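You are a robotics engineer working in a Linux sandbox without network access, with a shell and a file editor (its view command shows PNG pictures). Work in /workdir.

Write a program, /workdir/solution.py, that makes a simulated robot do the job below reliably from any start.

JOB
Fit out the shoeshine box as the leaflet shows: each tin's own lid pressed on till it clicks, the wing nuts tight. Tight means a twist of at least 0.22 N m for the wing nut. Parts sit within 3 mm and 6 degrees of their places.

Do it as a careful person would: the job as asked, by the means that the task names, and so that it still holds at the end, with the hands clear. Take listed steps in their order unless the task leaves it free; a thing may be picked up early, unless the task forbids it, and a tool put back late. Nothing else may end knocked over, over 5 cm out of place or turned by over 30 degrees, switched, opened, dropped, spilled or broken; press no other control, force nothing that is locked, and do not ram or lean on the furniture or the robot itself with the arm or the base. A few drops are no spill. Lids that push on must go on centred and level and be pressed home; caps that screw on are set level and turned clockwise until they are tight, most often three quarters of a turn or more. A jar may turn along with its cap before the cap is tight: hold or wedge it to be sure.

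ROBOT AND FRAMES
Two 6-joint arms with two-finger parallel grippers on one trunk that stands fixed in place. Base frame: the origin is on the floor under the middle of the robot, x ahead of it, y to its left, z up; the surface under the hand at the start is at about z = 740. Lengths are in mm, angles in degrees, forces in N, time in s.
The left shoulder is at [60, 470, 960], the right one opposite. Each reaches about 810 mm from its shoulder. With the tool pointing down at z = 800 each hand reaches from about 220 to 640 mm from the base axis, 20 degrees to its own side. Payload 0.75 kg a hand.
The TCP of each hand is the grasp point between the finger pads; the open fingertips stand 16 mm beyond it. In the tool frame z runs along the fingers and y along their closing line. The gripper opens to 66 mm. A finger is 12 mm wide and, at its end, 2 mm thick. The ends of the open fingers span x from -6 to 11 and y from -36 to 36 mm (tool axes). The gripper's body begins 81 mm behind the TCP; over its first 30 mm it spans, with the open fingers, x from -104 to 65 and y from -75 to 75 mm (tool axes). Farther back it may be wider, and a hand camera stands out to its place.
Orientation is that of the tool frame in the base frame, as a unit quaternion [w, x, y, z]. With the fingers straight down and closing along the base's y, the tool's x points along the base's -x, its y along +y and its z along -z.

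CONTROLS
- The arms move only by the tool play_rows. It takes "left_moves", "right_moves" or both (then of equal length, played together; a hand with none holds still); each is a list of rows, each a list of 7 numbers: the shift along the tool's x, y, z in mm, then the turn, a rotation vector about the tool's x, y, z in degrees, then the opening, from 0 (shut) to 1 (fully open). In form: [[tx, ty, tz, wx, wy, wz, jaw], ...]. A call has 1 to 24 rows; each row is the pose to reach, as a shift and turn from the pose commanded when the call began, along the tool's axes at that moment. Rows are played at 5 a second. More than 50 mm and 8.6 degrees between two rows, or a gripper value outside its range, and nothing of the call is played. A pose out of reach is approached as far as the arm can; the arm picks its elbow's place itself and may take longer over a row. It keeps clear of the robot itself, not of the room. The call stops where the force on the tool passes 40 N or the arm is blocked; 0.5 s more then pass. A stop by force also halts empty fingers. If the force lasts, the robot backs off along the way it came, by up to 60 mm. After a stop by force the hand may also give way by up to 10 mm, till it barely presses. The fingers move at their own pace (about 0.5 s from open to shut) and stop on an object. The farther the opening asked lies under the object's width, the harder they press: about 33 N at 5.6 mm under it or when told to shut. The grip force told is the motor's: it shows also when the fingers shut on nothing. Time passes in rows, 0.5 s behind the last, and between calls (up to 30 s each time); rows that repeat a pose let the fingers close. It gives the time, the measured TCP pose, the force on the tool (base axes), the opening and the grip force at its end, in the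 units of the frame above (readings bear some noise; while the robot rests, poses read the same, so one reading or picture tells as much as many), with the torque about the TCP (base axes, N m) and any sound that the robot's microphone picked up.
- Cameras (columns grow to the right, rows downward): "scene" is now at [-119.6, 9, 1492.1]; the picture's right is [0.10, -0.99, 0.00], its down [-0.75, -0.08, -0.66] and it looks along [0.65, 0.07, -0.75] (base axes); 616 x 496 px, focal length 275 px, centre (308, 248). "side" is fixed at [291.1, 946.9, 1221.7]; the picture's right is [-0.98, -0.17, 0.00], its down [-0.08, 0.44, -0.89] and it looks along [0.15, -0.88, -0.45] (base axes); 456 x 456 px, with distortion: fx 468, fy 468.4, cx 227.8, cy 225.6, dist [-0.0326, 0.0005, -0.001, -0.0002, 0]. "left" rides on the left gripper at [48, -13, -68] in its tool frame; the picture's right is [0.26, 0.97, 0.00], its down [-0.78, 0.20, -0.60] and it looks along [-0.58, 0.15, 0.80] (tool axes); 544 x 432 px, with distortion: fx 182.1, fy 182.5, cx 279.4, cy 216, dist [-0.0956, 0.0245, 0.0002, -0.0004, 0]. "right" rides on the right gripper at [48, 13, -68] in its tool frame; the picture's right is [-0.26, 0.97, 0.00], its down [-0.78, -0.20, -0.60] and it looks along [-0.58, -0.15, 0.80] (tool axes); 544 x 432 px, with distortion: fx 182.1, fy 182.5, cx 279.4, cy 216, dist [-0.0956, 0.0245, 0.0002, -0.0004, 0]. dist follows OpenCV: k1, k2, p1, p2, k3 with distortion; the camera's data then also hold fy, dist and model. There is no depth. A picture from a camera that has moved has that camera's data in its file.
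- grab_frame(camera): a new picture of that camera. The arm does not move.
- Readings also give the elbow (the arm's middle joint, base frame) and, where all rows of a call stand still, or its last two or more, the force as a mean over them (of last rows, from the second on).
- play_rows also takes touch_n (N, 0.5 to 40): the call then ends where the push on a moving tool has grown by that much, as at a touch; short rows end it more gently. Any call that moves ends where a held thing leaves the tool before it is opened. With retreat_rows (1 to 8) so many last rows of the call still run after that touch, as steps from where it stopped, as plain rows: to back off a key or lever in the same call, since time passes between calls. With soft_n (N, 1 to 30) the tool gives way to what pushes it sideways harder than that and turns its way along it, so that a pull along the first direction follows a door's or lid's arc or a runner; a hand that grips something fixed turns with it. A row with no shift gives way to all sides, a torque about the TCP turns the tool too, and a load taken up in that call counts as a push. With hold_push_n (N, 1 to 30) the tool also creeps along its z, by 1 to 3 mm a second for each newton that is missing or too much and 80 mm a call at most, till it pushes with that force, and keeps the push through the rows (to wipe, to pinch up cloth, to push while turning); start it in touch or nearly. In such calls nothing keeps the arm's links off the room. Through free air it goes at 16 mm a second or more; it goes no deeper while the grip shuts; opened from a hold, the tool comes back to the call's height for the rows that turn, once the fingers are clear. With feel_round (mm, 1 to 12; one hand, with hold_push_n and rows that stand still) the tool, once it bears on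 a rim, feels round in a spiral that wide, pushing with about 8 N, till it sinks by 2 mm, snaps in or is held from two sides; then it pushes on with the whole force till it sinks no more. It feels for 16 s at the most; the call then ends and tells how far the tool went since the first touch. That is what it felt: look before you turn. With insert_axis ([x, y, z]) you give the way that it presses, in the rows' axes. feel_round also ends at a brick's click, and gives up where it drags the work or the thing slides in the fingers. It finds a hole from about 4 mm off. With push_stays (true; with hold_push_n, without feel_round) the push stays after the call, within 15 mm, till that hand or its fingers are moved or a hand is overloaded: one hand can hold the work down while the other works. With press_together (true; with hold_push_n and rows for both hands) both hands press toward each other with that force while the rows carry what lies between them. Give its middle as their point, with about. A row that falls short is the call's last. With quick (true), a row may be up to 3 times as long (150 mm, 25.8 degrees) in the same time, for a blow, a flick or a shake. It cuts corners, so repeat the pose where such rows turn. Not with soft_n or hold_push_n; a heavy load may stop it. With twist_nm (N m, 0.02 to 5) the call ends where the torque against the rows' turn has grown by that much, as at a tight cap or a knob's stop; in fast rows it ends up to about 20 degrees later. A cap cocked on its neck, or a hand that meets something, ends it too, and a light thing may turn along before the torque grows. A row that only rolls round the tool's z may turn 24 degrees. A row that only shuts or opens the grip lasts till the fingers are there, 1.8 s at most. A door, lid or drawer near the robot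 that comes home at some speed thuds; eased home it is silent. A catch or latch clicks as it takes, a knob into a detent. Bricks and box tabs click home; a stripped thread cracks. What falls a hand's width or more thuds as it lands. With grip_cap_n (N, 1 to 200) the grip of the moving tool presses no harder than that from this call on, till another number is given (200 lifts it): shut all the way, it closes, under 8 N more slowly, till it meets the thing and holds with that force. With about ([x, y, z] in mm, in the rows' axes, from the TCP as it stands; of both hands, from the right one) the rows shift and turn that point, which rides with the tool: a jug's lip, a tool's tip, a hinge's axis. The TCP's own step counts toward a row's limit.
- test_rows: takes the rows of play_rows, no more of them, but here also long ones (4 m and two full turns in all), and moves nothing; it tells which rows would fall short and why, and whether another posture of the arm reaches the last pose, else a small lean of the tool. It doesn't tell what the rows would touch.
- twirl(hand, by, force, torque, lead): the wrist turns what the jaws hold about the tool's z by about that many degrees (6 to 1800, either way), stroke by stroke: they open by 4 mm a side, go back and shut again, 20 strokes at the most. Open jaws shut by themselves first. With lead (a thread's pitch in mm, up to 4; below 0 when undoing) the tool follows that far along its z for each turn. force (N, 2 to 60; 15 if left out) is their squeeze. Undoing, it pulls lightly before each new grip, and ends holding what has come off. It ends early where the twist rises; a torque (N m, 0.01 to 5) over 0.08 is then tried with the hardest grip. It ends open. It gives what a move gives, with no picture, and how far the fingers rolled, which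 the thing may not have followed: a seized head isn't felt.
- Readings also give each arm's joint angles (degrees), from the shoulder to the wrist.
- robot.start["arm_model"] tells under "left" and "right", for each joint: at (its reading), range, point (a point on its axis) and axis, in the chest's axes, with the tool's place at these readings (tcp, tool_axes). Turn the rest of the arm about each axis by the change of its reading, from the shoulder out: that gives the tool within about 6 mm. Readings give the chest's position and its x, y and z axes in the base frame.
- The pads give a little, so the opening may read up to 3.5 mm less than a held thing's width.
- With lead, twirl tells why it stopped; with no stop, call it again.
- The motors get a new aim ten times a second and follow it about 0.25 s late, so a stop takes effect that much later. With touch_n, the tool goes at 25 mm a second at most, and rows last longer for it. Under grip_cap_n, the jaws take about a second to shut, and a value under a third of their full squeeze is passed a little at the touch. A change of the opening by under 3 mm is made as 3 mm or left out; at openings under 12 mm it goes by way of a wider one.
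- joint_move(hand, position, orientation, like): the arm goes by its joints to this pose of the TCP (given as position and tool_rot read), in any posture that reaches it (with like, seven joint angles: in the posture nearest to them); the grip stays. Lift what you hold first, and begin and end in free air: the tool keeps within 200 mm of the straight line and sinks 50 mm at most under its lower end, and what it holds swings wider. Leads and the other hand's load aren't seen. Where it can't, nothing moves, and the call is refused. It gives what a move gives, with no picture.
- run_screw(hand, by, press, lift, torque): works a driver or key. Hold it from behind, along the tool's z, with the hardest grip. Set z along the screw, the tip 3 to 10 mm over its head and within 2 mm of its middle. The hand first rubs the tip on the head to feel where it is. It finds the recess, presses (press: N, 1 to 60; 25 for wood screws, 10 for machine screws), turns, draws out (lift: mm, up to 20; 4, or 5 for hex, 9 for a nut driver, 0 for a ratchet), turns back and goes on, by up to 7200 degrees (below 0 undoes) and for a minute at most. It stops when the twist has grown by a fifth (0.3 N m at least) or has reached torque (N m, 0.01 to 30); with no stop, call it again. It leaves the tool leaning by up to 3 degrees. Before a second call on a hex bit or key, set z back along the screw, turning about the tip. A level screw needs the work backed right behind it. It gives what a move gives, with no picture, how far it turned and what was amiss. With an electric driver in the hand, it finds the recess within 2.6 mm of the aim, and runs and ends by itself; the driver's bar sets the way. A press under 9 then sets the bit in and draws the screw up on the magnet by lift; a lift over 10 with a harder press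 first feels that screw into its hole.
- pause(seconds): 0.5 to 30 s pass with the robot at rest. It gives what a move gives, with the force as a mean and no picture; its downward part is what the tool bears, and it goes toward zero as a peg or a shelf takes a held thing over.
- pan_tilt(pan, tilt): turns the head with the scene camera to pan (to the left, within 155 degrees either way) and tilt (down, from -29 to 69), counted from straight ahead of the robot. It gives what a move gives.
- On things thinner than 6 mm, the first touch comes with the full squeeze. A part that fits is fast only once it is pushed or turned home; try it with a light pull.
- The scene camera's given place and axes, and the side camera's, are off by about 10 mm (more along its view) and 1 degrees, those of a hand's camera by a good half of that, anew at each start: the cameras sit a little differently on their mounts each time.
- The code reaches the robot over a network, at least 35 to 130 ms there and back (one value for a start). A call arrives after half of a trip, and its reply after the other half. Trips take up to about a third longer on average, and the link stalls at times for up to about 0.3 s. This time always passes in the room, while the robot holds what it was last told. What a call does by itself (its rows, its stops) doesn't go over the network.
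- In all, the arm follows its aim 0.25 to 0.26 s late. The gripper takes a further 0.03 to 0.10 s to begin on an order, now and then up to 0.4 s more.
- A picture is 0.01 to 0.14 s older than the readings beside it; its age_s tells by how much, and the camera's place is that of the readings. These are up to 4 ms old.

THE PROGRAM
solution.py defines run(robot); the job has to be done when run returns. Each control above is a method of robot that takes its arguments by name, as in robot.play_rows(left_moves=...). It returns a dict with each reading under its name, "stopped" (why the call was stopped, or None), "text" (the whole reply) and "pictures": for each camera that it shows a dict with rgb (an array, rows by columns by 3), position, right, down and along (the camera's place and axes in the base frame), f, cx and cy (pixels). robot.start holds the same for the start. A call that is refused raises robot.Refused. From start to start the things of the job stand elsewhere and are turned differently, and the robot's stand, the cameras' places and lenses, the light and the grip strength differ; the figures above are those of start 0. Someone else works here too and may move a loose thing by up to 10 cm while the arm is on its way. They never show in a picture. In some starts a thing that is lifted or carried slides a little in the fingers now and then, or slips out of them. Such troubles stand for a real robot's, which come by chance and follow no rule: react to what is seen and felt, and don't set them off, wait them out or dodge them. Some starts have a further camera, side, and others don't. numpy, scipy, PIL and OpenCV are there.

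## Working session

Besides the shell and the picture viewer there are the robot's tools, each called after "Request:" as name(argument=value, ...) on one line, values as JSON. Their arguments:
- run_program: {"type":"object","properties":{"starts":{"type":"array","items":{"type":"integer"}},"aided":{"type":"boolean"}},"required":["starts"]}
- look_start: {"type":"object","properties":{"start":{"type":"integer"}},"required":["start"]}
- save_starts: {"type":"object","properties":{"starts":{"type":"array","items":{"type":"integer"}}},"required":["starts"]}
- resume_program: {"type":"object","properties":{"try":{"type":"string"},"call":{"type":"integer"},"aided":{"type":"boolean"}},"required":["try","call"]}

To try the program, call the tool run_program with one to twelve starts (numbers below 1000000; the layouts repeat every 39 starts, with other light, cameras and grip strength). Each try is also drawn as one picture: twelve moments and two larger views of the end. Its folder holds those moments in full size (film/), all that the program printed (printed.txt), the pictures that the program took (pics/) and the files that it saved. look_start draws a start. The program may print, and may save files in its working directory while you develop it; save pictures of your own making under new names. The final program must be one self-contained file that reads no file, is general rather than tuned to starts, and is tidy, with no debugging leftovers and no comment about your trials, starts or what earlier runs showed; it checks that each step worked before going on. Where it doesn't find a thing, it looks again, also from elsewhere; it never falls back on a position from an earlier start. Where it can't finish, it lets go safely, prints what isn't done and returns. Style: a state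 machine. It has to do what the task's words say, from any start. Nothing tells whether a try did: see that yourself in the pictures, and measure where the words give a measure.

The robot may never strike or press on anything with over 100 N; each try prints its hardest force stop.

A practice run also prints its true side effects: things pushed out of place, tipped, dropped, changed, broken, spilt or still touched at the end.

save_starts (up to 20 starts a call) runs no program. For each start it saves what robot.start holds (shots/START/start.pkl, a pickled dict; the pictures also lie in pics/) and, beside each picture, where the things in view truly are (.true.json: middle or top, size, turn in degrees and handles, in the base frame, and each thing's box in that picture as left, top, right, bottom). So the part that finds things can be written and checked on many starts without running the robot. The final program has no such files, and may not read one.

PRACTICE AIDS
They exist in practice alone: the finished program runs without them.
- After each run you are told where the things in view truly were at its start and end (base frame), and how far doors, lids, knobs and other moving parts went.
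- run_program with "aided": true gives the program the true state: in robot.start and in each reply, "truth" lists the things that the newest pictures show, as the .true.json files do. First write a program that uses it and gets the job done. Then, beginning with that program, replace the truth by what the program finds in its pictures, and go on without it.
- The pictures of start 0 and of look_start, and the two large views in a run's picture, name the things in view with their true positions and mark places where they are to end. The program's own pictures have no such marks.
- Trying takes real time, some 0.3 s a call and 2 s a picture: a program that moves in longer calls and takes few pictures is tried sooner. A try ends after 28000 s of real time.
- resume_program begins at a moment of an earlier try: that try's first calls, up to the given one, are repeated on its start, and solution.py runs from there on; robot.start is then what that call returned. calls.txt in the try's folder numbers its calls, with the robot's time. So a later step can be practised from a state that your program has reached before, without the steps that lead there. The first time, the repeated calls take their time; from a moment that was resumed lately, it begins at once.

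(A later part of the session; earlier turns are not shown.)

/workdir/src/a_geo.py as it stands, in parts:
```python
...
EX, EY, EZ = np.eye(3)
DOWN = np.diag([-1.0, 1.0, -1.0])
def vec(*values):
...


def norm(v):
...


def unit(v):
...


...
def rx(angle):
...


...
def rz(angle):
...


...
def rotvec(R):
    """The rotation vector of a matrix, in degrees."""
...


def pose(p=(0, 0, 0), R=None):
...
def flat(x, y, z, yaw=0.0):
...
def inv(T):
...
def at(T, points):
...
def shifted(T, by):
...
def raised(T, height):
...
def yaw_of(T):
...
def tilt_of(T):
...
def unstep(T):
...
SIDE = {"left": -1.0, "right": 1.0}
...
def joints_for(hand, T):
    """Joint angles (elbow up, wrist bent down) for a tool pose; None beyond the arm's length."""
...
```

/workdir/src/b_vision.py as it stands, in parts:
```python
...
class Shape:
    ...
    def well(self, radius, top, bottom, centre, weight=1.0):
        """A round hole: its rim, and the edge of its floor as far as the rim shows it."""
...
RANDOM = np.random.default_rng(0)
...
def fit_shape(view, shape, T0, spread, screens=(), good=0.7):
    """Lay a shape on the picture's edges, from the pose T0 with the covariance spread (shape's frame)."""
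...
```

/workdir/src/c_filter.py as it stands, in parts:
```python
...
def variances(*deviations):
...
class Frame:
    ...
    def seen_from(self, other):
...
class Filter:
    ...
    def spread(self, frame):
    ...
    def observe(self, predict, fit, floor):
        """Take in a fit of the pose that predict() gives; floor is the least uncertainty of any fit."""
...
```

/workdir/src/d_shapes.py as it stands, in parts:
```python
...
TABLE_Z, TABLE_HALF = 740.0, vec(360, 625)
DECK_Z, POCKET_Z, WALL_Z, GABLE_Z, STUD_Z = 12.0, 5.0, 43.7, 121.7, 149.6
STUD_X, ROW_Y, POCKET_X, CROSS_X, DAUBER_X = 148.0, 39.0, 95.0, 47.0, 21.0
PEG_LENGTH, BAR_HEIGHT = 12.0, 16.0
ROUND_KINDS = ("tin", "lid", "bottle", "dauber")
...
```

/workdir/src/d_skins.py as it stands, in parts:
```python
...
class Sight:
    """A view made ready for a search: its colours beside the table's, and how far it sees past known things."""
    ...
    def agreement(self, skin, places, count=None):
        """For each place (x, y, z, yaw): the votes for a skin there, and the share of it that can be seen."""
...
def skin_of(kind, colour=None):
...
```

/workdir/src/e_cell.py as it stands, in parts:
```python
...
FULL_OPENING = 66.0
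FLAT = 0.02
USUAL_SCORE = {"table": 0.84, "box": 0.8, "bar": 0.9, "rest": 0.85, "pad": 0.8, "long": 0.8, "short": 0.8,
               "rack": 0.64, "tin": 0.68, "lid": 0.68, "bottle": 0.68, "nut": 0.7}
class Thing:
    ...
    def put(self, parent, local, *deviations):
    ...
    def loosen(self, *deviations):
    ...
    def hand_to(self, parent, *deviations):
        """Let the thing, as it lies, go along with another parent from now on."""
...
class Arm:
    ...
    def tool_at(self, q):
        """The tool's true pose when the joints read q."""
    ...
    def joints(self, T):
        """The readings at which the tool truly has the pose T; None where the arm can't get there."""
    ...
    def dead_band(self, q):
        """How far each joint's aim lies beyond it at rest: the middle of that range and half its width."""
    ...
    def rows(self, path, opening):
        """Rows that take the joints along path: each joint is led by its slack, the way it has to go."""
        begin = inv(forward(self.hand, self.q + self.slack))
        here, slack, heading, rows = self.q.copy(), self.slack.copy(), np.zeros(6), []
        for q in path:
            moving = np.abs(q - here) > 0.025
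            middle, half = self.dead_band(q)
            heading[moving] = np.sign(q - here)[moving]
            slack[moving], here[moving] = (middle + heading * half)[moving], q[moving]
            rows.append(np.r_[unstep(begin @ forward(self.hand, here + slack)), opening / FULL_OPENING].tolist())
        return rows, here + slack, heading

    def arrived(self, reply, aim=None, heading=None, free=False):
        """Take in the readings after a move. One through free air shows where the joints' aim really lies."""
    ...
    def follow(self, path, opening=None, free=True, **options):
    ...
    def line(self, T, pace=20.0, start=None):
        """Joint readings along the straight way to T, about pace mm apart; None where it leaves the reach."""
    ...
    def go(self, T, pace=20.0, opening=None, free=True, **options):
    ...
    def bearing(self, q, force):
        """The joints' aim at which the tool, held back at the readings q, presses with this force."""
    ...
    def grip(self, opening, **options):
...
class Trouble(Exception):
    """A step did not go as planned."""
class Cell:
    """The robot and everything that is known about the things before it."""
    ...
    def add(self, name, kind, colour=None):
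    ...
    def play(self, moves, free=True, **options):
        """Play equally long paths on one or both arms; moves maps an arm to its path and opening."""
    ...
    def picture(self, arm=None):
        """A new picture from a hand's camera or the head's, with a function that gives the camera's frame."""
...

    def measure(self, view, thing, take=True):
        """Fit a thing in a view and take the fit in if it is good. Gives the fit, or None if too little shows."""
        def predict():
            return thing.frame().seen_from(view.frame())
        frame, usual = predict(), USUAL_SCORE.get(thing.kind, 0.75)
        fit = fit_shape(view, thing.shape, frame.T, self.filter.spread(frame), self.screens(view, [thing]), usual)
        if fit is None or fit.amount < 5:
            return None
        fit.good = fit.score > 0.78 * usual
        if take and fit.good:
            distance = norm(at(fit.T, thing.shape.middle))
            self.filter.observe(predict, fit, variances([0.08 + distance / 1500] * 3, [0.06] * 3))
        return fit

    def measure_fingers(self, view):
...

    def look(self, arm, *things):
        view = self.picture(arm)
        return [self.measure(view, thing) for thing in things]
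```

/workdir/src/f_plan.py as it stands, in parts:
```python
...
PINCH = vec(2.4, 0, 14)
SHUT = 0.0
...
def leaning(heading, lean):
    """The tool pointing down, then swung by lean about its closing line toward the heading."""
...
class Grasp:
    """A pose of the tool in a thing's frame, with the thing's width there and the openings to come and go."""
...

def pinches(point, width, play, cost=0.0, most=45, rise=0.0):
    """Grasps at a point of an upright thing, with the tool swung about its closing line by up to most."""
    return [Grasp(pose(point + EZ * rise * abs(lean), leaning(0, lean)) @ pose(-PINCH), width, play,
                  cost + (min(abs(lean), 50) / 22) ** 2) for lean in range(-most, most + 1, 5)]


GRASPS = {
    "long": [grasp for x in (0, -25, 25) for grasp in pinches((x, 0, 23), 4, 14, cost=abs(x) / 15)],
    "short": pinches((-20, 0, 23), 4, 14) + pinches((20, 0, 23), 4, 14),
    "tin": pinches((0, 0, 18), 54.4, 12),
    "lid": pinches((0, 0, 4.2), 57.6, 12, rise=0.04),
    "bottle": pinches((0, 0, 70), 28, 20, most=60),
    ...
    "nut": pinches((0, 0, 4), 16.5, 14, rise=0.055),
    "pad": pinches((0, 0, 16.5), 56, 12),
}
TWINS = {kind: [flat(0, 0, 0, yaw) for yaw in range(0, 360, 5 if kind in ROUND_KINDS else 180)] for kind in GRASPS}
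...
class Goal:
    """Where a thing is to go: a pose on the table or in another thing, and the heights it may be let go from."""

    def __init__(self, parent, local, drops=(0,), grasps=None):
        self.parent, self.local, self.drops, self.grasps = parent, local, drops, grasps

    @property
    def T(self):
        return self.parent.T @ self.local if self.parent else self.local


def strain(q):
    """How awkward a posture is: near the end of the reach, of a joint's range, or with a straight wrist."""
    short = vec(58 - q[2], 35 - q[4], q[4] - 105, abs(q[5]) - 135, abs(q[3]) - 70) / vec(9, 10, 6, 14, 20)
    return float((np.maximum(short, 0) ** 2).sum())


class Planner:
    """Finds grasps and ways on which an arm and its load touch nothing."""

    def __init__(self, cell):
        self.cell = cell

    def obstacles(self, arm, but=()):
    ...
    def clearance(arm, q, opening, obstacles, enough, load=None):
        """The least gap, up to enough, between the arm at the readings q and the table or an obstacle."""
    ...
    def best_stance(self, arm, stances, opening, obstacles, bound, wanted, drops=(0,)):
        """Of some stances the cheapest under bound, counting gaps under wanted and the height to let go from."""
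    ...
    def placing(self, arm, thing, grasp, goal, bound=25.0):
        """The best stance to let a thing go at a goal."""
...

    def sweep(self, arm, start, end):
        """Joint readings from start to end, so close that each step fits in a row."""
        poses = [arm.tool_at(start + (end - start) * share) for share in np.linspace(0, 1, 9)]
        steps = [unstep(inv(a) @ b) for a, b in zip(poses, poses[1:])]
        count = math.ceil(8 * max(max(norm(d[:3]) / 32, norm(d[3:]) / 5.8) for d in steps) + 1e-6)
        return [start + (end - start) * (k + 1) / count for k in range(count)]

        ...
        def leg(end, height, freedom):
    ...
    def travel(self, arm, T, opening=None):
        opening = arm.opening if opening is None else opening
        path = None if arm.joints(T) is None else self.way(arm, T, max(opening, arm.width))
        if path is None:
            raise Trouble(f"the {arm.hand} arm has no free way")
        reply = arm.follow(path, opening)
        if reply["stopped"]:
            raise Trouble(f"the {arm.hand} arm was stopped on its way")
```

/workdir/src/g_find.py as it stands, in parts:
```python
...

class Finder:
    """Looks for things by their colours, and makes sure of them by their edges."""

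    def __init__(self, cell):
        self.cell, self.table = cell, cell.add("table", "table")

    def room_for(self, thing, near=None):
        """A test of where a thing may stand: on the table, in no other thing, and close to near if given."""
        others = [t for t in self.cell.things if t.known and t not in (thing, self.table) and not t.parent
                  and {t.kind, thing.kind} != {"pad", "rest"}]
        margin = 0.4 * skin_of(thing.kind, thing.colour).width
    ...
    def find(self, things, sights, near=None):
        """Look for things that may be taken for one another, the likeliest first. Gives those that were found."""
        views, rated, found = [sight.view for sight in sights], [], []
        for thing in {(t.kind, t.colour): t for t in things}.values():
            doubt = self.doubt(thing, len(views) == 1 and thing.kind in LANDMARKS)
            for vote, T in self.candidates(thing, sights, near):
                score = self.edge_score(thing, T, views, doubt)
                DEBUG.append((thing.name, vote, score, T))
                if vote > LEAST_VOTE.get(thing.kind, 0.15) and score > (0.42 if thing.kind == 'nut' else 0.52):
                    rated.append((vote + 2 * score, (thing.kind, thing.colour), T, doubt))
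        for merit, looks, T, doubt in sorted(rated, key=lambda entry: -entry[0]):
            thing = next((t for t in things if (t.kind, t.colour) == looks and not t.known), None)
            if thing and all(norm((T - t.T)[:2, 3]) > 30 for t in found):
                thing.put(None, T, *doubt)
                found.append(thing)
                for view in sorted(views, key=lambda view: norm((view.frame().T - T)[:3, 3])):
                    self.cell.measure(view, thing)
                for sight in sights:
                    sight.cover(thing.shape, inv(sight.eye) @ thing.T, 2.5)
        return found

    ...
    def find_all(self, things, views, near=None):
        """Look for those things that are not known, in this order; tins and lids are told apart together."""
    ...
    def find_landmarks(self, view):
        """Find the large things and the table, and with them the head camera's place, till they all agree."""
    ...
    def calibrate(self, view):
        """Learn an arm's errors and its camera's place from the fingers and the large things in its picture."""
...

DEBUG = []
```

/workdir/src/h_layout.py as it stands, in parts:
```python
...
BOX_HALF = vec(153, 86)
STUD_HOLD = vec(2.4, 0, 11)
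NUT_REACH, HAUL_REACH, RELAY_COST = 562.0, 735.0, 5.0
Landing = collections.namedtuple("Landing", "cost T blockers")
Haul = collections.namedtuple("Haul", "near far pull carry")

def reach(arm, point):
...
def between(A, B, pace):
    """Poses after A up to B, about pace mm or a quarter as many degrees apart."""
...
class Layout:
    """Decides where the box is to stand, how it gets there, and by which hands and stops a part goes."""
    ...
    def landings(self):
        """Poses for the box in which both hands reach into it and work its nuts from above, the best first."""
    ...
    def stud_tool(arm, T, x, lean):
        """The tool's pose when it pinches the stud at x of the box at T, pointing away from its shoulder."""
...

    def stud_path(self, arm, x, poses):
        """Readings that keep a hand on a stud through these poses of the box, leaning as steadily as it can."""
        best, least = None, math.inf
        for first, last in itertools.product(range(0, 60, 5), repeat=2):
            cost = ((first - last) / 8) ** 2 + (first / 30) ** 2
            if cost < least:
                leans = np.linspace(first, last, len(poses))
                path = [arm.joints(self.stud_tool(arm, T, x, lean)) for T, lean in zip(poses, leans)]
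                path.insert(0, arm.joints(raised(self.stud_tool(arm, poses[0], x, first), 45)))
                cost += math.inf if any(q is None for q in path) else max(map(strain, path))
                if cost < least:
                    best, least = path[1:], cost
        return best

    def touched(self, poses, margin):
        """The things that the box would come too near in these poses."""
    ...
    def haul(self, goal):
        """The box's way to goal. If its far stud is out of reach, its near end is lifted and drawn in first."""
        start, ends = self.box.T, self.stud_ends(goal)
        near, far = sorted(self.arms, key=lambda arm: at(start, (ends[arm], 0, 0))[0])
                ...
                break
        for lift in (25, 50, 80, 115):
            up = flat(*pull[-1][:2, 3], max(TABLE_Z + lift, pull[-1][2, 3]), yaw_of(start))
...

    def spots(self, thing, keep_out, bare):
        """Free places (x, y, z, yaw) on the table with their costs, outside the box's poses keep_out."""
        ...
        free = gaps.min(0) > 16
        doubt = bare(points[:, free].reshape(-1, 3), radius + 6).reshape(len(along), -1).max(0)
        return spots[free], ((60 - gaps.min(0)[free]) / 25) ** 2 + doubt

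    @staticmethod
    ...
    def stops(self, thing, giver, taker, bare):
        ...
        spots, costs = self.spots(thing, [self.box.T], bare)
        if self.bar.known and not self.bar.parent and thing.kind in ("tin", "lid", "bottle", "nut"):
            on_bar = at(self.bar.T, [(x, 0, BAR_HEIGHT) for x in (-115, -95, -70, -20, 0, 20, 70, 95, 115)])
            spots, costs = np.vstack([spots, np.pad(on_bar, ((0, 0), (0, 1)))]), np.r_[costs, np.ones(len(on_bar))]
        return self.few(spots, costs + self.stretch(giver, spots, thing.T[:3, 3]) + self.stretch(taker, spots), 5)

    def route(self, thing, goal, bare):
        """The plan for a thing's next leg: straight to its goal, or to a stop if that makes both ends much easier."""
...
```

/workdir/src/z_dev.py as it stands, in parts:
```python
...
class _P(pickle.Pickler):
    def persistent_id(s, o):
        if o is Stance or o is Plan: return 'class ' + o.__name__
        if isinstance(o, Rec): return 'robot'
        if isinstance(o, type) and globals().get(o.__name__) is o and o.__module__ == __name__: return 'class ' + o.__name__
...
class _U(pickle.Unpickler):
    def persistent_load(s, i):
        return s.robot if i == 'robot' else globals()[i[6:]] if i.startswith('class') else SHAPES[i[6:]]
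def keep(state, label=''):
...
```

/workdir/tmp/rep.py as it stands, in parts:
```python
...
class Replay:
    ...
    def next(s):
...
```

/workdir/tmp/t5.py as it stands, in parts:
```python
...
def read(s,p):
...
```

```bash
cd /workdir && cp -r src src_bak7 && python3 - <<'E'
import re
def sub(path, a, b, n=1):
    s=open(path).read(); assert a in s, (path,a); open(path,'w').write(s.replace(a,b) if n==0 else s.replace(a,b,n))

# ---- cell
p='src/e_cell.py'
sub(p,'''    def measure(self, view, thing, take=True):
        """Fit a thing in a view and take the fit in if it is good. Gives the fit, or None if too little shows."""
        def predict():
            return thing.frame().seen_from(view.frame())
        frame, usual = predict(), USUAL_SCORE.get(thing.kind, 0.75)
        fit = fit_shape(view, thing.shape, frame.T, self.filter.spread(frame), self.screens(view, [thing]), usual)
        if fit is None or fit.amount < 5:
            return None
        fit.good = fit.score > 0.78 * usual
        if take and fit.good:
            distance = norm(at(fit.T, thing.shape.middle))
            self.filter.observe(predict, fit, variances([0.08 + distance / 1500] * 3, [0.06] * 3))
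        return fit
''','''    def measure(self, view, thing, take=True, doubts=(np.zeros(6),)):
        """Fit a thing in a view, allowing that it moved by one of the doubts, and take the fit in if it is good.

        Gives the fit, or None if too little of the thing shows.
        """
        def predict():
            return thing.frame().seen_from(view.frame())
        frame, usual, screens = predict(), USUAL_SCORE.get(thing.kind, 0.75), self.screens(view, [thing])
        best = None
        for doubt in doubts:
            fit = fit_shape(view, thing.shape, frame.T, self.filter.spread(frame) + variances(doubt), screens, usual)
            if fit and fit.amount >= 5 and (best is None or fit.score > best.score + 0.04):
                best, fit.doubt, fit.good = fit, doubt, fit.score > 0.78 * usual
        if take and best and best.good:
            distance = norm(at(best.T, thing.shape.middle))
            thing.loosen(best.doubt)
            self.filter.observe(predict, best, variances([0.08 + distance / 1500] * 3, [0.06] * 3))
        return best
''')
sub(p,'''    def look(self, arm, *things):
        view = self.picture(arm)
        return [self.measure(view, thing) for thing in things]
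''','''    def look(self, arm, *things):
        """Follow some things up in a new picture. Gives the view and whether the last of them shows well."""
        view = self.picture(arm)
        fits = [self.measure(view, thing, doubts=thing.doubts) for thing in things]
        return view, bool(fits[-1] and fits[-1].good)
''')
sub(p,'''    @property
    def T(self):
        return self.parent.T @ self.local if self.parent else self.local

    def frame(self):
        return (self.parent.frame()''','''    @property
    def doubts(self):
        """How far it may have moved since it was last seen: as a rule, and after a knock or a slip."""
        if isinstance(self.parent, Arm):
            doubts = np.array([(0.3, 0.2, 0.3, 0.3, 1, 0.3), (3, 1, 4, 2, 7, 2)])
        elif self.parent or self.kind == "pad":
            doubts = np.array([(0.3, 0.3, 0.3, 0.3, 0.3, 0.3), (2.5, 2.5, 3, 5, 5, 2)])
        else:
            doubts = np.array([(0.3, 0.3, 0, 0, 0, 0.1), (6, 6, 0, 0, 0, min(15, 400 / self.shape.radius))])
        return doubts * vec(1, 1, 1, 1, 1, self.kind not in ROUND_KINDS)

    @property
    def T(self):
        return self.parent.T @ self.local if self.parent else self.local

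    def frame(self):
        return (self.parent.frame()''')
sub(p,'''        here, slack, heading, rows = self.q.copy(), self.slack.copy(), np.zeros(6), []
''','''        middle, half = self.dead_band(self.q)
        here, slack, heading, rows = self.q.copy(), np.clip(self.slack, middle - half, middle + half), np.zeros(6), []
''')
sub(p,'''        if path is None:
            raise Trouble(f"the {self.hand} arm can't reach there")
        return self.follow(path, opening, free, **options)
''','''        if path is None:
            raise Trouble(f"the {self.hand} arm can't reach there")
        return self.follow(path, opening, free, **options)

    def settle(self, T, within=0.4):
        """Move to T and correct what the soft joints leave over."""
        for _ in range(5):
            off = self.T[:3, 3] - T[:3, 3]
            if norm(off[:2]) < within and abs(off[2]) < 1 and norm(rotvec(inv(T) @ self.T)) < 0.7 * within:
                return
            self.go(T, 4)

    def roll(self, angle, pace, **options):
        """Turn the wrist alone; clockwise, seen along the fingers, counts up."""
        shares = np.linspace(0, 1, 1 + math.ceil(abs(angle) / pace))[1:]
        return self.follow([self.q + vec(0, 0, 0, 0, 0, SIDE[self.hand] * angle * share) for share in shares], **options)
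''')

# ---- planner
p='src/f_plan.py'
sub(p,'''def pinches(point, width, play, cost=0.0, most=45, rise=0.0):
    """Grasps at a point of an upright thing, with the tool swung about its closing line by up to most."""
    return [Grasp(pose(point + EZ * rise * abs(lean), leaning(0, lean)) @ pose(-PINCH), width, play,
''','''def lifted(tool, height):
    """The tool drawn back upward, square to its closing line."""
    return shifted(tool, height * unit(EZ - tool[:3, 1] * tool[2, 1]))


def pinches(point, width, play, cost=0.0, most=45, rise=0.0, cant=0.0):
    """Grasps at a point of an upright thing, with the tool swung about its closing line by up to most."""
    return [Grasp(pose(point + EZ * rise * abs(lean), rx(cant) @ leaning(0, lean)) @ pose(-PINCH), width, play,
''')
sub(p,'''    "pad": pinches((0, 0, 16.5), 56, 12),
''','''    "pad": [grasp for x in (0, -25, 25, -45, 45)
            for z, cant, cost in ((17, 0, 0), (19.5, 0, 1), (17, -7, 3), (17, 7, 3), (14, -14, 6), (14, 14, 6))
            for grasp in pinches((x, 0, z), 56, 10, cost + (x / 22) ** 2, cant=cant)],
''')
sub(p,'''    def sweep(self, arm, start, end):''','''    def poke(self, arm, thing, point):
        """The best stance for the shut fingertips on a point of a thing, or None."""
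        obstacles, best, bound = self.obstacles(arm, [thing]), None, 25.0
        for lean in sorted(range(-35, 36, 5), key=abs):
            tip = vec(2.4 - 5 * np.sign(lean), 0, 16)
            grasp = Grasp(pose(point, leaning(0, lean)) @ pose(-tip), SHUT, 0, (lean / 15) ** 2)
            stances = [stance._replace(cost=stance.cost + grasp.cost)
                       for stance in self.stances(arm, grasp, thing.T, TWINS["tin"][::2])]
            best = self.best_stance(arm, stances, SHUT, obstacles, bound, 5.0) or best
            bound = best.cost if best else bound
        return best

    def sweep(self, arm, start, end):''')

# ---- layout
p='src/h_layout.py'
s=open(p).read()
s=s.replace(', bare)',')').replace('''        doubt = bare(points[:, free].reshape(-1, 3), radius + 6).reshape(len(along), -1).max(0)
''','').replace(' ** 2 + doubt\n',' ** 2\n')
s=s.replace('''        if self.bar.known and not self.bar.parent and thing.kind in ("tin", "lid", "bottle", "nut"):
            on_bar = at(self.bar.T, [(x, 0, BAR_HEIGHT) for x in (-115, -95, -70, -20, 0, 20, 70, 95, 115)])
''','''        if self.bar.known and (thing.kind == "nut" or not self.bar.parent and thing.kind in ("tin", "lid", "bottle")):
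            on_bar = at(self.bar.T, [(x, 0, BAR_HEIGHT) for x in (-100, -70, -20, 0, 20, 70, 100)])
''')
s=s.replace('''    def stud_path(self, arm, x, poses):
        """Readings that keep a hand on a stud through these poses of the box, leaning as steadily as it can."""
        best, least = None, math.inf
        for first, last in itertools.product(range(0, 60, 5), repeat=2):
            cost = ((first - last) / 8) ** 2 + (first / 30) ** 2
            if cost < least:
                leans = np.linspace(first, last, len(poses))
                path = [arm.joints(self.stud_tool(arm, T, x, lean)) for T, lean in zip(poses, leans)]
                path.insert(0, arm.joints(raised(self.stud_tool(arm, poses[0], x, first), 45)))
                cost += math.inf if any(q is None for q in path) else max(map(strain, path))
                if cost < least:
                    best, least = path[1:], cost
        return best
''','''    def stud_path(self, arm, x, poses, leans):
        """Readings that keep a hand on a stud through these poses of the box; None if it can't."""
        path = [arm.joints(self.stud_tool(arm, T, x, lean)) for T, lean in zip(poses, leans)]
        return None if any(q is None for q in path) else path

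    def stud_leans(self, arm, x, poses, firsts=range(0, 65, 5)):
        """How a hand on a stud is to lean through these poses of the box, as steadily as it can."""
        best, least = None, math.inf
        for first, last in itertools.product(firsts, range(0, 65, 5)):
            cost, leans = ((first - last) / 8) ** 2 + (first / 30) ** 2, np.linspace(first, last, len(poses))
            above = [raised(poses[0], 40)] if len(firsts) > 1 else [poses[0]]
            path = cost < least and self.stud_path(arm, x, above + poses, np.r_[first, leans])
            if path and cost + max(map(strain, path)) < least:
                best, least = leans, cost + max(map(strain, path))
        if best is None:
            raise Trouble(f"the {arm.hand} hand can't follow the box")
        return best
''')
a=s.index('        for lift in (25, 50, 80, 115):'); b=s.index('    def spots(')
s=s[:a]+'''        return Haul((near, ends[near]), (far, ends[far]), pull, goal)

    def carry(self, start, goal):
        """The box's poses from start to goal, lifted no higher than it takes to clear what is in between."""
        for lift in (10, 32, 55, 85, 115):
            up = flat(*start[:2, 3], max(TABLE_Z + lift, start[2, 3]), yaw_of(start))
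            across = between(up, raised(goal, lift), 12)
            if not self.touched(across, 9):
                break
        down = between(across[-1], raised(goal, 8), 10) + between(raised(goal, 8), goal, 3)
        return between(start, up, 6) + across + down

'''+s[b:]
s=s.replace('"near far pull carry"','"near far pull goal"')
open(p,'w').write(s)

p='src/g_find.py'
sub(p,'''                DEBUG.append((thing.name, vote, score, T))
''','')
sub(p,'''

DEBUG = []
''','''
    def confirm(self, thing, view):
        """Make sure of a loose thing that did not show well: look for it round its last place."""
        last, parent, local = thing.T, thing.parent, thing.local
        if parent:
            return False
        thing.local = None
        self.find_all([thing], [view], last[:3, 3])
        return thing.known

    def refresh(self):
        """Look over the table from the head, and find anew whatever is no longer where it was."""
        view, box = self.cell.picture(), self.cell.first("box")
        loose = [t for t in self.cell.things if t.known and not t.parent and t.kind in GRASPS]
        sight = Sight(view, self.cell.screens(view, loose))
        fit = self.cell.measure(view, box, False, box.doubts) if box.known else None
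        if fit and fit.good and norm(unstep(inv(box.T) @ view.frame().T @ fit.T) * vec(1, 1, 0, 0, 0, 3)) > 5:
            self.cell.measure(view, box, doubts=box.doubts[1:])
        elif not (fit and fit.good):
            box.local = None
        for thing in loose:
            place = np.r_[thing.T[:3, 3], yaw_of(thing.T)][None]
            vote, share = sight.agreement(skin_of(thing.kind, thing.colour), place, 80)
            if share[0] > 0.4 and vote[0] < 0:
                fit = self.cell.measure(view, thing, take=False)
                if fit and not fit.good:
                    thing.local = None
        self.find_all([t for t in self.cell.things if t.local is None], [view])
''')
sub(p,'''        last, parent, local = thing.T, thing.parent, thing.local
        if parent:
            return False
        thing.local = None
        self.find_all([thing], [view], last[:3, 3])
''','''        last, thing.local = thing.T, None
        self.find_all([thing], [view], last[:3, 3])
''')
E
cat > src/i_hands.py <<'E'


# ---------------------------------------------------------------- what the hands do

PARK = {hand: pose((250, -side * 520, 1080), DOWN) for hand, side in SIDE.items()}
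ENTRY = {"long": 32, "short": 32, "tin": 7, "lid": 8, "bottle": 7, "dauber": 7, "bar": 28, "nut": 12, "pad": 12}
FEEL_PUSH = {"long": 8, "short": 8, "tin": 4, "bottle": 4, "bar": 6, "nut": 3, "pad": 6}
PECKS = [(0, 0), (0, 0)] + [(r * math.cos(2.4 * k), r * math.sin(2.4 * k)) for k, r in enumerate(np.linspace(0.6, 1.6, 10))]
THREAD_START, TIGHT = 6.0, 0.33


class Hands:
    """The moves of the job. Each checks that it worked and raises Trouble if it did not."""

    def __init__(self, cell, planner, finder, layout):
        self.cell, self.planner, self.finder, self.layout = cell, planner, finder, layout
        self.box, self.bar = cell.first("box"), cell.first("bar")

    def park(self):
        for arm in sorted(self.cell.arms.values(), key=lambda arm: -arm.T[2, 3]):
            if norm(unstep(inv(PARK[arm.hand]) @ arm.read)) > 40 and not arm.held:
                self.planner.travel(arm, arm.tool_at(joints_for(arm.hand, PARK[arm.hand])))

    def retreat(self, arm, height=45):
        """Draw a hand up and away from whatever it touches."""
        ways = (lifted(arm.T, height), lifted(arm.T, height / 2), arm.T @ pose((0, 0, -height)))
        path = next(filter(None, (arm.line(T, 8) for T in ways)), None)
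        if path:
            arm.follow(path)

    @staticmethod
    def check_hold(arm, grasp):
        if not max(grasp.width - 4, 1.2) < arm.width < grasp.width + 2.5:
            raise Trouble(f"the {arm.hand} hand has no proper hold")

    def near(self, thing):
        """The large things that help to place a hand near a thing."""
        return [t for t in (self.box, self.bar) if t is not thing and t.known and not isinstance(t.parent, Arm)
                and norm((t.T - thing.T)[:3, 3]) < 330]

    @staticmethod
    def above(thing, hold, height):
        """The tool's pose over a grasp, with its fingertips so high above the thing."""
        tool = thing.T @ hold
        return lifted(tool, at(thing.T, thing.shape.points)[:, 2].max() - at(tool, PINCH)[2] + height)

    def approach(self, plan, thing):
        """Bring the open hand over a thing and look at it. Tells whether the plan's grasp still fits."""
        arm, hold, expected = plan.arm, plan.pick.twin @ plan.grasp.tool, thing.T
        self.planner.travel(arm, self.above(thing, hold, 28), plan.grasp.wide)
        view, shows = self.cell.look(arm, *self.near(thing), thing)
        if not shows and not thing.parent and not self.finder.confirm(thing, view):
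            raise Trouble(f"the {thing.name} is not where it was")
        q, obstacles = arm.joints(thing.T @ hold), self.planner.obstacles(arm, [thing])
        return (norm((thing.T - expected)[:3, 3]) < 20 and q is not None
                and self.planner.clearance(arm, q, plan.grasp.wide, obstacles, 1) > 0)

    def pick(self, plan, thing):
        arm, hold = plan.arm, plan.pick.twin @ plan.grasp.tool
        lift = 42 if thing.parent else 30
        arm.go(self.above(thing, hold, 9), 10)
        self.cell.look(arm, thing)
        arm.settle(self.above(thing, hold, 6), 1.2)
        arm.go(thing.T @ hold, 7)
        arm.settle(thing.T @ hold, 1.2)
        local = inv(arm.T) @ thing.T @ plan.pick.twin
        arm.grip(SHUT)
        self.check_hold(arm, plan.grasp)
        thing.seated = False
        thing.put(arm, local, 1, 1, 1.5, 2, 2, 1.5)
        arm.go(lifted(arm.T, lift), 6)
        self.check_hold(arm, plan.grasp)
        self.cell.look(arm, thing)

    def stance_for(self, plan, thing):
        """The stance at a plan's goal for the thing as it now lies in the hand."""
        grasp = Grasp(inv(thing.local), plan.grasp.width, 0)
        return self.planner.placing(plan.arm, thing, grasp, plan.goal, 40.0) or plan.place

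    def let_go(self, plan, thing, parent):
        """Unload the arm, open the fingers as far as there is room, and draw them up."""
        arm, grasp = plan.arm, plan.grasp
        obstacles = self.planner.obstacles(arm)
        openings = np.linspace(grasp.wide, grasp.loose, 5)
        arm.grip(SHUT)
        thing.hand_to(parent, 0.5, 0.5, 1, 1, 1, 0.5)
        arm.grip(next((o for o in openings if self.planner.clearance(arm, arm.q, o, obstacles, 2) > 1.5), grasp.loose))
        self.retreat(arm, 45)

    def set_down(self, plan, thing):
        """Stand the held thing on the table or on the bar."""
        arm = plan.arm
        place = plan.goal.T @ self.stance_for(plan, thing).twin
        self.planner.travel(arm, raised(place, 30) @ inv(thing.local))
        self.check_hold(arm, plan.grasp)
        self.cell.look(arm, *self.near(thing), thing)
        arm.go(raised(place, 6) @ inv(thing.local), 6)
        self.cell.look(arm, thing)
        arm.go(raised(place, -1.5) @ inv(thing.local), 2, free=False)
        self.check_hold(arm, plan.grasp)
        self.let_go(plan, thing, None)
        thing.put(None, flat(*thing.T[:2, 3], place[2, 3], yaw_of(thing.T)), self.finder.doubt(thing))
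        self.cell.look(arm, thing)

    def hover(self, plan, thing, seat):
        """Bring the held thing just over its seat in the box, looking at both as it comes nearer."""
        arm, entry = plan.arm, ENTRY[thing.kind]

        def aim(height, swing=0):
            return self.box.T @ raised(seat, height) @ flat(0, 0, 0, swing) @ inv(thing.local)

        def room(swing):
            q = arm.joints(aim(entry + 24, swing))
            return -99 if q is None else self.planner.clearance(arm, q, arm.width, self.planner.obstacles(arm), 9, thing) - strain(q)

        swing = max((20, -20, 15, -15, 25, -25), key=room) if thing.kind == "long" else 0
        self.planner.travel(arm, aim(max(entry + 24, 45), swing))
        for height, swing in [(entry + 14, swing)] * bool(swing) + [(entry + 12, 0), (entry + 4, 0)]:
            self.check_hold(arm, plan.grasp)
            self.cell.look(arm, *self.near(thing), thing)
            arm.go(aim(height, swing), 5)

    def height(self, thing, seat):
        return (inv(self.box.T @ seat) @ thing.T)[2, 3]

    def sink(self, plan, thing, seat, floor):
        """Lower the held thing into its seat down to floor: straight if it goes, else feeling or pecking for it."""
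        arm, entry = plan.arm, ENTRY[thing.kind]
        for peck in PECKS[:4] if thing.kind in FEEL_PUSH else PECKS:
            def aim(height):
                return self.box.T @ shifted(seat, (*peck, height)) @ inv(thing.local)
            self.cell.look(arm, *self.near(thing), thing)
            arm.settle(aim(max(entry + 2.5, floor)))
            if floor > entry - 3:
                return arm.go(aim(floor), 1.5, free=False)
            for stop in sorted({max(floor, entry - 4.5), floor}, reverse=True):
                arm.go(aim(stop), 1.5 if stop > entry - 8 else 3, free=False)
                if self.height(thing, seat) > stop + 2.5:
                    break
            if self.height(thing, seat) > floor + 2.5 and thing.kind in FEEL_PUSH:
                arm.follow([arm.q] * 2, hold_push_n=FEEL_PUSH[thing.kind], feel_round=3, insert_axis=(-arm.T[2, :3]).tolist())
            self.check_hold(arm, plan.grasp)
            self.cell.look(arm, *self.near(thing), thing)
            if self.height(thing, seat) < floor + 3:
                return None
            arm.go(raised(arm.T, entry + 4 - self.height(thing, seat)), 3)
        raise Trouble(f"the {thing.name} does not go in")

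    def insert(self, plan, thing):
        stance = self.stance_for(plan, thing)
        seat = plan.goal.local @ stance.twin
        self.hover(plan, thing, seat)
        self.sink(plan, thing, seat, stance.drop)
        self.let_go(plan, thing, self.box)
        thing.put(self.box, seat, 0.5, 0.5, 0.7, 0.7, 0.7, 0.3)
        self.cell.look(plan.arm, *self.near(thing), thing)

    def press(self, thing, point, forces, sound=None):
        """Press a point of a thing straight down with the shut fingertips. Tells whether the sound was heard."""
        stances = [(stance, arm) for arm in self.cell.arms.values() if (stance := self.planner.poke(arm, thing, point))]
        if not stances:
            raise Trouble(f"no fingertip gets at the {thing.name}")
        stance, arm = min(stances, key=lambda pair: pair[0].cost)
        tool, heard = inv(self.box.T) @ stance.tool, False
        self.planner.travel(arm, raised(self.box.T @ tool, 40), SHUT)
        self.cell.look(arm, self.box)
        arm.go(raised(self.box.T @ tool, 6), 7)
        arm.settle(raised(self.box.T @ tool, 4), 1.0)
        arm.go(self.box.T @ tool, 2, free=False)
        touch = arm.q
        for force in forces:
            reply = arm.follow([arm.bearing(touch, -EZ * share * force) for share in (0.85, 1, 1)], free=False)
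            heard = sound is not None and sound in (reply.get("heard") or "")
            if heard or reply["stopped"]:
                break
        arm.follow([touch], free=False)
        self.retreat(arm, 45)
        return heard

    def start_nut(self, plan, nut):
        """Set the held nut on its stud with the wrist wound back, and turn it under a light push."""
        arm = plan.arm
        seats = [plan.goal.local @ twin for twin in TWINS["tin"]]
        rolls = [(abs(SIDE[arm.hand] * q[5] + 155), k) for k, seat in enumerate(seats)
                 if (q := arm.joints(self.box.T @ seat @ inv(nut.local))) is not None]
        if not rolls:
            raise Trouble("the stud is out of reach")
        seat = seats[min(rolls)[1]]
        self.hover(plan, nut, seat)
        self.sink(plan, nut, seat, THREAD_START)
        axis = nut.local[:3, 3].tolist()
        while SIDE[arm.hand] * arm.q[5] < 100:
            rows = [[0, 0, 0, *(-nut.local[:3, 2] * 6.5 * (k + 1)), 0] for k in range(10)]
            reply = self.cell.robot.play_rows(**{arm.hand + "_moves": rows}, about=axis, hold_push_n=3, twist_nm=0.3)
            before = arm.q[5]
            arm.arrived(reply)
            if reply["stopped"] or abs(arm.q[5] - before) < 30:
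                break
        self.check_hold(arm, plan.grasp)
        height = self.height(nut, seat)
        self.let_go(plan, nut, self.box)
        nut.put(self.box, flat(*seat[:2, 3], seat[2, 3] + height, yaw_of(nut.local)), 0.3, 0.3, 1, 0.5, 0.5, 3)
        self.cell.look(arm, *self.near(nut), nut)

    def straddle(self, arm, nut):
        """The tool's pose with a finger on either side of a nut's hub, between its wings, the wrist wound back."""
        axis = flat(*nut.T[:3, 3], yaw_of(nut.T))
        tools = [axis @ pose((0, 0, 22), rz(yaw) @ DOWN) @ pose((-1, 0, 0)) for yaw in (-20, 160)]
        rolls = [(abs(SIDE[arm.hand] * q[5] + 60), k) for k, T in enumerate(tools) if (q := arm.joints(T)) is not None]
        if not rolls:
            raise Trouble("the stud is out of reach")
        return tools[min(rolls)[1]]

    def screw(self, nut):
        """Run a started nut down by its wings, half a turn a stroke, and tighten it."""
        arm = min(self.cell.arms.values(), key=lambda arm: reach(arm, nut.T[:3, 3]))
        self.planner.travel(arm, raised(self.straddle(arm, nut), 24), 50)
        idle = []
        for _ in range(16):
            self.cell.look(arm, *self.near(nut), nut)
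            tool = self.straddle(arm, nut)
            turn_back = SIDE[arm.hand] * (arm.joints(tool)[5] - arm.q[5])
            if abs(turn_back) > 20:
                arm.roll(turn_back, 20)
            arm.settle(tool, 0.8)
            arm.grip(20)
            begin = arm.q[5]
            reply = arm.roll(min(215, 160 - SIDE[arm.hand] * begin), 10, free=False, twist_nm=0.15)
            tight = bool(reply["stopped"]) and self.tighten(arm, float(np.median(idle or [0.12])))
            idle += [] if reply["stopped"] else [arm.twist]
            turned = SIDE[arm.hand] * (arm.q[5] - begin)
            nut.local = nut.local @ flat(0, 0, -turned / 430, min(0, 35 - turned))
            nut.loosen(0, 0, 0.3, 0, 0, 8)
            arm.roll(-8, 8, free=False)
            arm.grip(50)
            if tight:
                self.retreat(arm, 35)
                return self.cell.look(arm, *self.near(nut), nut)
            arm.roll(8 - turned, 20)
        raise Trouble("the nut does not tighten")

    def tighten(self, arm, idle):
        """Turn on in small steps till the twist is well above that of the wrist alone."""
        for _ in range(30):
            if abs(arm.twist) >= abs(idle) + TIGHT:
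                return True
            if SIDE[arm.hand] * arm.q[5] > 165:
                break
            arm.arrived(self.cell.robot.play_rows(**{arm.hand + "_moves": [[0, 0, 0, 0, 0, 2, arm.opening / FULL_OPENING]]}))
        return False

    def pinch_stud(self, arm, x, lean):
        def tool(height):
            return raised(self.layout.stud_tool(arm, self.box.T, x, lean), height)
        self.planner.travel(arm, tool(40), 30)
        self.cell.look(arm, self.box)
        arm.go(tool(22), 8)
        self.cell.look(arm, self.box)
        arm.go(tool(0), 6)
        arm.settle(tool(0), 1.0)
        arm.grip(SHUT)
        self.check_hold(arm, STUD_GRASP)

    def haul(self, haul):
        """Take the box by its two studs and set it down at its new place."""
        (near, near_x), (far, far_x) = haul.near, haul.far
        leans = self.layout.stud_leans(near, near_x, haul.pull + self.layout.carry(haul.pull[-1], haul.goal))
        self.pinch_stud(near, near_x, leans[0])
        if len(haul.pull) > 1:
            near.follow(self.layout.stud_path(near, near_x, haul.pull, leans), free=False)
            self.box.put(None, haul.pull[-1], 4, 6, 3, 1, 1.5, 2)
            self.check_hold(near, STUD_GRASP)
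            self.cell.look(None, self.box)
            self.cell.look(near, self.box)
        poses = [self.box.T] + self.layout.carry(self.box.T, haul.goal)
        far_leans = self.layout.stud_leans(far, far_x, poses)
        self.pinch_stud(far, far_x, far_leans[0])
        leans = self.layout.stud_leans(near, near_x, poses, [leans[len(haul.pull) - 1]])
        self.cell.play({near: (self.layout.stud_path(near, near_x, poses, leans), SHUT),
                        far: (self.layout.stud_path(far, far_x, poses, far_leans), SHUT)}, False)
        self.box.put(None, haul.goal, 4, 4, FLAT, FLAT, FLAT, 1.5)
        self.cell.play({arm: ([arm.q], 30) for arm in (near, far)}, False)
        for arm in (near, far):
            self.retreat(arm, 40)
            self.cell.look(arm, self.box)
E
cat > src/j_job.py <<'E'


# ---------------------------------------------------------------- the job

COLOURS = ("black", "brown", "neutral")
THINGS = [("leaflet", "leaflet", None), ("box", "box", None), ("footrest bar", "bar", None), ("foot pad", "pad", None),
          ("pad's rest", "rest", None), ("rack", "rack", None), ("long divider", "long", None),
          *[("short divider", "short", None)] * 2, *[(f"{c}-capped bottle", "bottle", c) for c in ("blue", "red")],
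          *[(f"{c} {kind}", kind, c) for c in COLOURS for kind in ("tin", "lid")],
          *[("dauber", "dauber", None)] * 2, *[("wing nut", "nut", None)] * 2]
LEAFLET = [("long", None, flat(0, 0, DECK_Z)),
           *[("short", None, flat(x, 0, DECK_Z, 90)) for x in (-CROSS_X, CROSS_X)],
           *[(kind, colour, flat(x, -ROW_Y, z)) for kind, z in (("tin", POCKET_Z), ("lid", POCKET_Z + 14))
             for colour, x in zip(COLOURS, (-POCKET_X, 0, POCKET_X))],
           ("bottle", "blue", flat(-POCKET_X, ROW_Y, POCKET_Z)),
           *[("dauber", None, flat(x, ROW_Y, POCKET_Z)) for x in (-DAUBER_X, DAUBER_X)],
           ("bottle", "red", flat(POCKET_X, ROW_Y, POCKET_Z)),
           ("bar", None, flat(0, 0, GABLE_Z)),
           *[("nut", None, flat(x, 0, GABLE_Z + BAR_HEIGHT)) for x in (-STUD_X, STUD_X)],
           ("pad", None, flat(0, 0, GABLE_Z + BAR_HEIGHT - PEG_LENGTH))]
DROPS = {"tin": range(0, 19, 2), "lid": range(8, 19, 2), "pad": (0, 3, 6)}
LAST_GRASPS = {"nut": pinches((0, 0, 4), 16.5, 14, most=0)}
MOST_TROUBLES = 8


class State(enum.Enum):
    SURVEY = enum.auto()
    LOOK_OVER = enum.auto()
    SEARCH = enum.auto()
    PLAN = enum.auto()
    MOVE_BOX = enum.auto()
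    APPROACH = enum.auto()
    PICK = enum.auto()
    SET_DOWN = enum.auto()
    INSERT = enum.auto()
    CHECK = enum.auto()
    PRESS = enum.auto()
    SCREW = enum.auto()
    RECOVER = enum.auto()
    FINISH = enum.auto()
    DONE = enum.auto()


class Task:
    """One part's place in the box, and how far the work on it has come."""

    def __init__(self, box, kind, colour, seat):
        self.kind, self.colour = kind, colour
        self.goal = Goal(box, seat, DROPS.get(kind, (0,)), LAST_GRASPS.get(kind))
        self.thing, self.done, self.troubles = None, False, 0

    def suits(self, thing):
        return (thing.kind, thing.colour) == (self.kind, self.colour)


class Job:
    """The state machine: each state is the method of its name, which gives the next state."""

    def __init__(self, robot):
        self.cell = Cell(robot)
        self.planner, self.finder = Planner(self.cell), Finder(self.cell)
        self.things = [self.cell.add(*entry) for entry in THINGS]
        self.layout, self.box = Layout(self.cell, self.planner), self.cell.first("box")
        self.hands = Hands(self.cell, self.planner, self.finder, self.layout)
        self.tasks = [Task(self.box, *entry) for entry in LEAFLET]
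        self.state, self.box_place, self.thing, self.leg, self.haul = State.SURVEY, None, None, None, None

    @property
    def task(self):
        return next((task for task in self.tasks if not task.done), self.tasks[-1])

    def run(self):
        while self.state is not State.DONE:
            self.state = self.advance()

    def advance(self):
        try:
            return getattr(self, self.state.name.lower())()
        except (Trouble, self.cell.robot.Refused) as trouble:
            print(f"{self.state.name}: {trouble}")
            self.task.troubles += 1
            if self.state is State.FINISH:
                return State.DONE
            return State.RECOVER if self.task.troubles <= MOST_TROUBLES else State.FINISH

    def survey(self):
        """Clear the head's view, find the large things, and look at all the table with both hands."""
        paths = {arm: self.planner.sweep(arm, arm.q, arm.joints(PARK[arm.hand])) for arm in self.cell.arms.values()}
        length = max(map(len, paths.values()))
        self.cell.play({arm: (path + path[-1:] * (length - len(path)), FULL_OPENING) for arm, path in paths.items()})
        self.cell.robot.pan_tilt(pan=0, tilt=48)
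        views = [self.cell.picture()]
        self.finder.find_landmarks(views[0])
        for arm in self.cell.arms.values():
            for T in vantages(arm):
                arm.follow(self.planner.sweep(arm, arm.q, arm.joints(T)))
                views.append(self.cell.picture(arm))
                self.finder.calibrate(views[-1])
            arm.follow(self.planner.sweep(arm, arm.q, paths[arm][-1]))
        self.finder.find_all(self.things, views)
        return State.PLAN

    def look_over(self):
        self.hands.park()
        self.finder.refresh()
        return State.PLAN

    def search(self):
        """Look for what is missing with both hands, from other places each time."""
        views = []
        for arm in self.cell.arms.values():
            for T in vantages(arm, 1.0):
                with contextlib.suppress(Trouble):
                    self.planner.travel(arm, T, FULL_OPENING)
                    views.append(self.cell.picture(arm))
                    self.finder.calibrate(views[-1])
            self.hands.park()
        self.finder.find_all([t for t in self.things if t.local is None], views + [self.cell.picture()])
        if not self.box.known or not (self.task.thing or self.spares()):
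            raise Trouble("a part is missing")
        return State.PLAN

    def spares(self):
        return [t for t in self.things if t.known and not t.seated and self.task.suits(t)]

    def plan(self):
        """Decide what is to be moved next, and how."""
        if self.task.done:
            return State.FINISH
        if not self.box.known or not (self.task.thing or self.spares()):
            return State.SEARCH
        if self.task.thing:
            return State.CHECK
        if self.box_place is None or norm(unstep(inv(self.box_place) @ self.box.T) * vec(1, 1, 1, 3, 3, 3)) > 25:
            return self.plan_box()
        self.thing = min(self.spares(), key=lambda thing: norm((thing.T - self.task.goal.T)[:3, 3]) + 500 * (not thing.parent))
        self.leg = self.layout.route(self.thing, self.task.goal)
        if self.leg is None:
            raise Trouble(f"there is no way to bring the {self.thing.name}")
        return State.APPROACH

    def plan_box(self):
        """Choose where the box is to stand; whatever is in its way is moved first."""
        for landing in self.layout.landings()[:6]:
            if norm(landing.T - self.box.T) > 0:
                self.haul = self.layout.haul(landing.T)
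            pull = self.haul.pull if norm(landing.T - self.box.T) > 0 else [self.box.T]
            blockers = landing.blockers + [t for t in self.layout.touched(pull[1:], 5) if t.kind in GRASPS]
            if blockers:
                self.thing = min(blockers, key=lambda thing: thing.kind == "bar")
                self.leg = self.layout.aside(self.thing, [self.box.T, landing.T] + pull[-1:] * (self.thing.kind != "bar"))
                if self.leg:
                    return State.APPROACH
            elif norm(landing.T - self.box.T) > 0:
                return State.MOVE_BOX
            else:
                self.box_place = self.box.T
                if self.box.T[1, 0] > 0 and not self.tasks[0].done:
                    self.tasks[1:3] = sorted(self.tasks[1:3], key=lambda task: -task.goal.T[1, 3])
                return State.PLAN
        raise Trouble("there is no room for the box")

    def move_box(self):
        self.hands.haul(self.haul)
        return State.LOOK_OVER

    def approach(self):
        if self.hands.approach(self.leg, self.thing):
            return State.PICK
        raise Trouble(f"the {self.thing.name} lies otherwise than planned for")

    def pick(self):
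        self.hands.pick(self.leg, self.thing)
        return State.INSERT if self.leg.goal.parent else State.SET_DOWN

    def set_down(self):
        self.hands.set_down(self.leg, self.thing)
        return State.LOOK_OVER

    def insert(self):
        (self.hands.start_nut if self.thing.kind == "nut" else self.hands.insert)(self.leg, self.thing)
        if self.leg.goal is not self.task.goal:
            return State.LOOK_OVER
        self.task.thing, self.thing.seated = self.thing, True
        return State.CHECK

    def misfit(self, task):
        """How far a task's part is from its seat: sideways, in height, and tilted."""
        off = inv(task.goal.T) @ task.thing.T
        return norm(off[:2, 3]), off[2, 3], tilt_of(off)

    def check(self):
        """See that the part sits in its place, and go on to fasten it if it is a lid or a nut."""
        task = self.task
        if task.kind == "nut":
            return State.SCREW
        aside, high, tilt = self.misfit(task)
        if aside > 2.8 or high > 3 + (task.kind == "lid") or tilt > 5.5:
            task.thing.seated, task.thing = False, None
            raise Trouble(f"the {self.thing.name} does not sit right")
        task.done = task.kind != "lid"
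        return State.LOOK_OVER if task.done else State.PRESS

    def press(self):
        if not self.hands.press(self.task.thing, (0, 0, 10), (8, 16, 24, 30, 36), "snap"):
            raise Trouble(f"the {self.task.thing.name} does not click")
        self.task.done = True
        return State.LOOK_OVER

    def screw(self):
        self.hands.screw(self.task.thing)
        self.task.done = True
        return State.LOOK_OVER

    def recover(self):
        """Draw the hands back. A part that is still held is tried again; one that is not is looked for."""
        for arm in self.cell.arms.values():
            held = arm.held
            if held and arm.width > max(self.leg.grasp.width - 6, 1.2):
                self.hands.retreat(arm, 30)
                return State.INSERT if self.leg.goal.parent else State.SET_DOWN
            if held:
                held.local, held.parent = None, None
            if arm.T[2, 3] < TABLE_Z + 220:
                arm.grip(min(FULL_OPENING, arm.width + 8))
                self.hands.retreat(arm)
        return State.LOOK_OVER

    def finish(self):
        for task in self.tasks:
            if not task.done:
                print("not done:", task.colour or "", task.kind)
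        self.hands.park()
        return State.DONE


def run(robot):
    Job(robot).run()
E
python3 - <<'E'
def sub(path, a, b, n=1):
    s=open(path).read(); assert a in s, (path,a); open(path,'w').write(s.replace(a,b,n))
sub('/workdir/src/g_find.py','''

class Finder:''','''

def vantages(arm, variety=0.0):
    """Poses from which a hand sees its half of the table."""
    s = -SIDE[arm.hand]
    return [pose(vec(x, s * y, z) + variety * RANDOM.uniform(-40, 40, 3) * vec(1, 1.5, 0.5),
                 leaning(s * heading + variety * RANDOM.uniform(-20, 20), lean) @ rz(-s * roll))
            for (x, y, z), heading, lean, roll in SURVEY]


class Finder:''')
sub('/workdir/src/h_layout.py','STUD_HOLD = vec(2.4, 0, 11)\n','STUD_HOLD, STUD_GRASP = vec(2.4, 0, 11), Grasp(None, 5.8, 0)\n')
sub('/workdir/src/z_dev.py',"        if o is Stance or o is Plan: return 'class ' + o.__name__\n","        if o is Stance or o is Plan or o is Haul or o is Landing: return 'class ' + o.__name__\n        if isinstance(o, State): return 'state ' + o.name\n")
sub('/workdir/src/z_dev.py',"return s.robot if i == 'robot' else","return s.robot if i == 'robot' else State[i[6:]] if i.startswith('state') else")
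E
cat build.sh; head -30 dev.py; ls runs | tail -5; ls runs/025_start36 | head -20
```

```text
#!/bin/sh
# build.sh [exp file]: dev build
cd /workdir; cat src/[a-y]_*.py src/z_dev.py $1 > solution.py; python3 -m py_compile solution.py && wc -l solution.py
import glob,pickle,sys,os,json,time
for _f in sorted(glob.glob('/workdir/src/[a-y]_*.py')): exec(compile(open(_f).read(),_f,'exec'))
sys.path.insert(0,'/workdir/tmp')
from mont import mont
np.set_printoptions(precision=2,suppress=True,linewidth=190)
def rp(o,h):
    q=o[h+'_tool_rot']; return pose(o[h+'_position'],Rotation.from_quat([q[1],q[2],q[3],q[0]]).as_matrix())
def load(run): return pickle.load(open(glob.glob(f'/workdir/runs/{run}*/log.pkl')[0],'rb'))
def canvas(view,s=3,gamma=0.8):
    a=(255*(view.rgb[:,:,::-1]/255)**gamma).astype(np.uint8)
    return cv2.resize(a,None,fx=s,fy=s,interpolation=cv2.INTER_CUBIC)
def draw(im,view,shape,T,screens=(),col=(0,255,0)):
    s=im.shape[1]/view.width
    rows=seen_pieces(view,shape,T,screens)[0]
    a=view.project(at(T,rows[:,:3]-rows[:,3:6]*.6)); b=view.project(at(T,rows[:,:3]+rows[:,3:6]*.6))
    for p,q in zip(a,b): cv2.line(im,tuple(np.rint(((p+.5)*s-.5)*16).astype(int)),tuple(np.rint(((q+.5)*s-.5)*16).astype(int)),col,1,cv2.LINE_AA,4)
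    return im
def flip(im): return cv2.rotate(im,cv2.ROTATE_180)
def adj(T):
    R=T[:3,:3]; A=np.zeros((6,6)); A[:3,:3]=R; A[3:,3:]=R; A[:3,3:]=skew(T[:3,3])@R*math.pi/180; return A
def refine(build,P,free,items,iters=6,verbose=True,blurs=(1.5,1.2,1.0,0.8,0.7,0.7)):
    """items: list of dict(view,T,screens[,spread]); refines params P[free] and poses jointly"""
    for it in range(iters):
        cache={}
        def shapes(kw):
            key=tuple(kw.items())
            if key not in cache: cache[key]=(build(**P,**kw),[build(**{**P,n:P[n]+0.003},**kw) for n in free])
            return cache[key]
        n=len(free); H=np.eye(n)/3.0**2; g=np.zeros(n); keep=[]; tot=0; cnt=0
        for I in items:
026_start91
026_start93
026_start96
026_start98
026_start99
calls.txt
film
film.png
items.pkl
log.pkl
pics
printed.txt
solution.py
```

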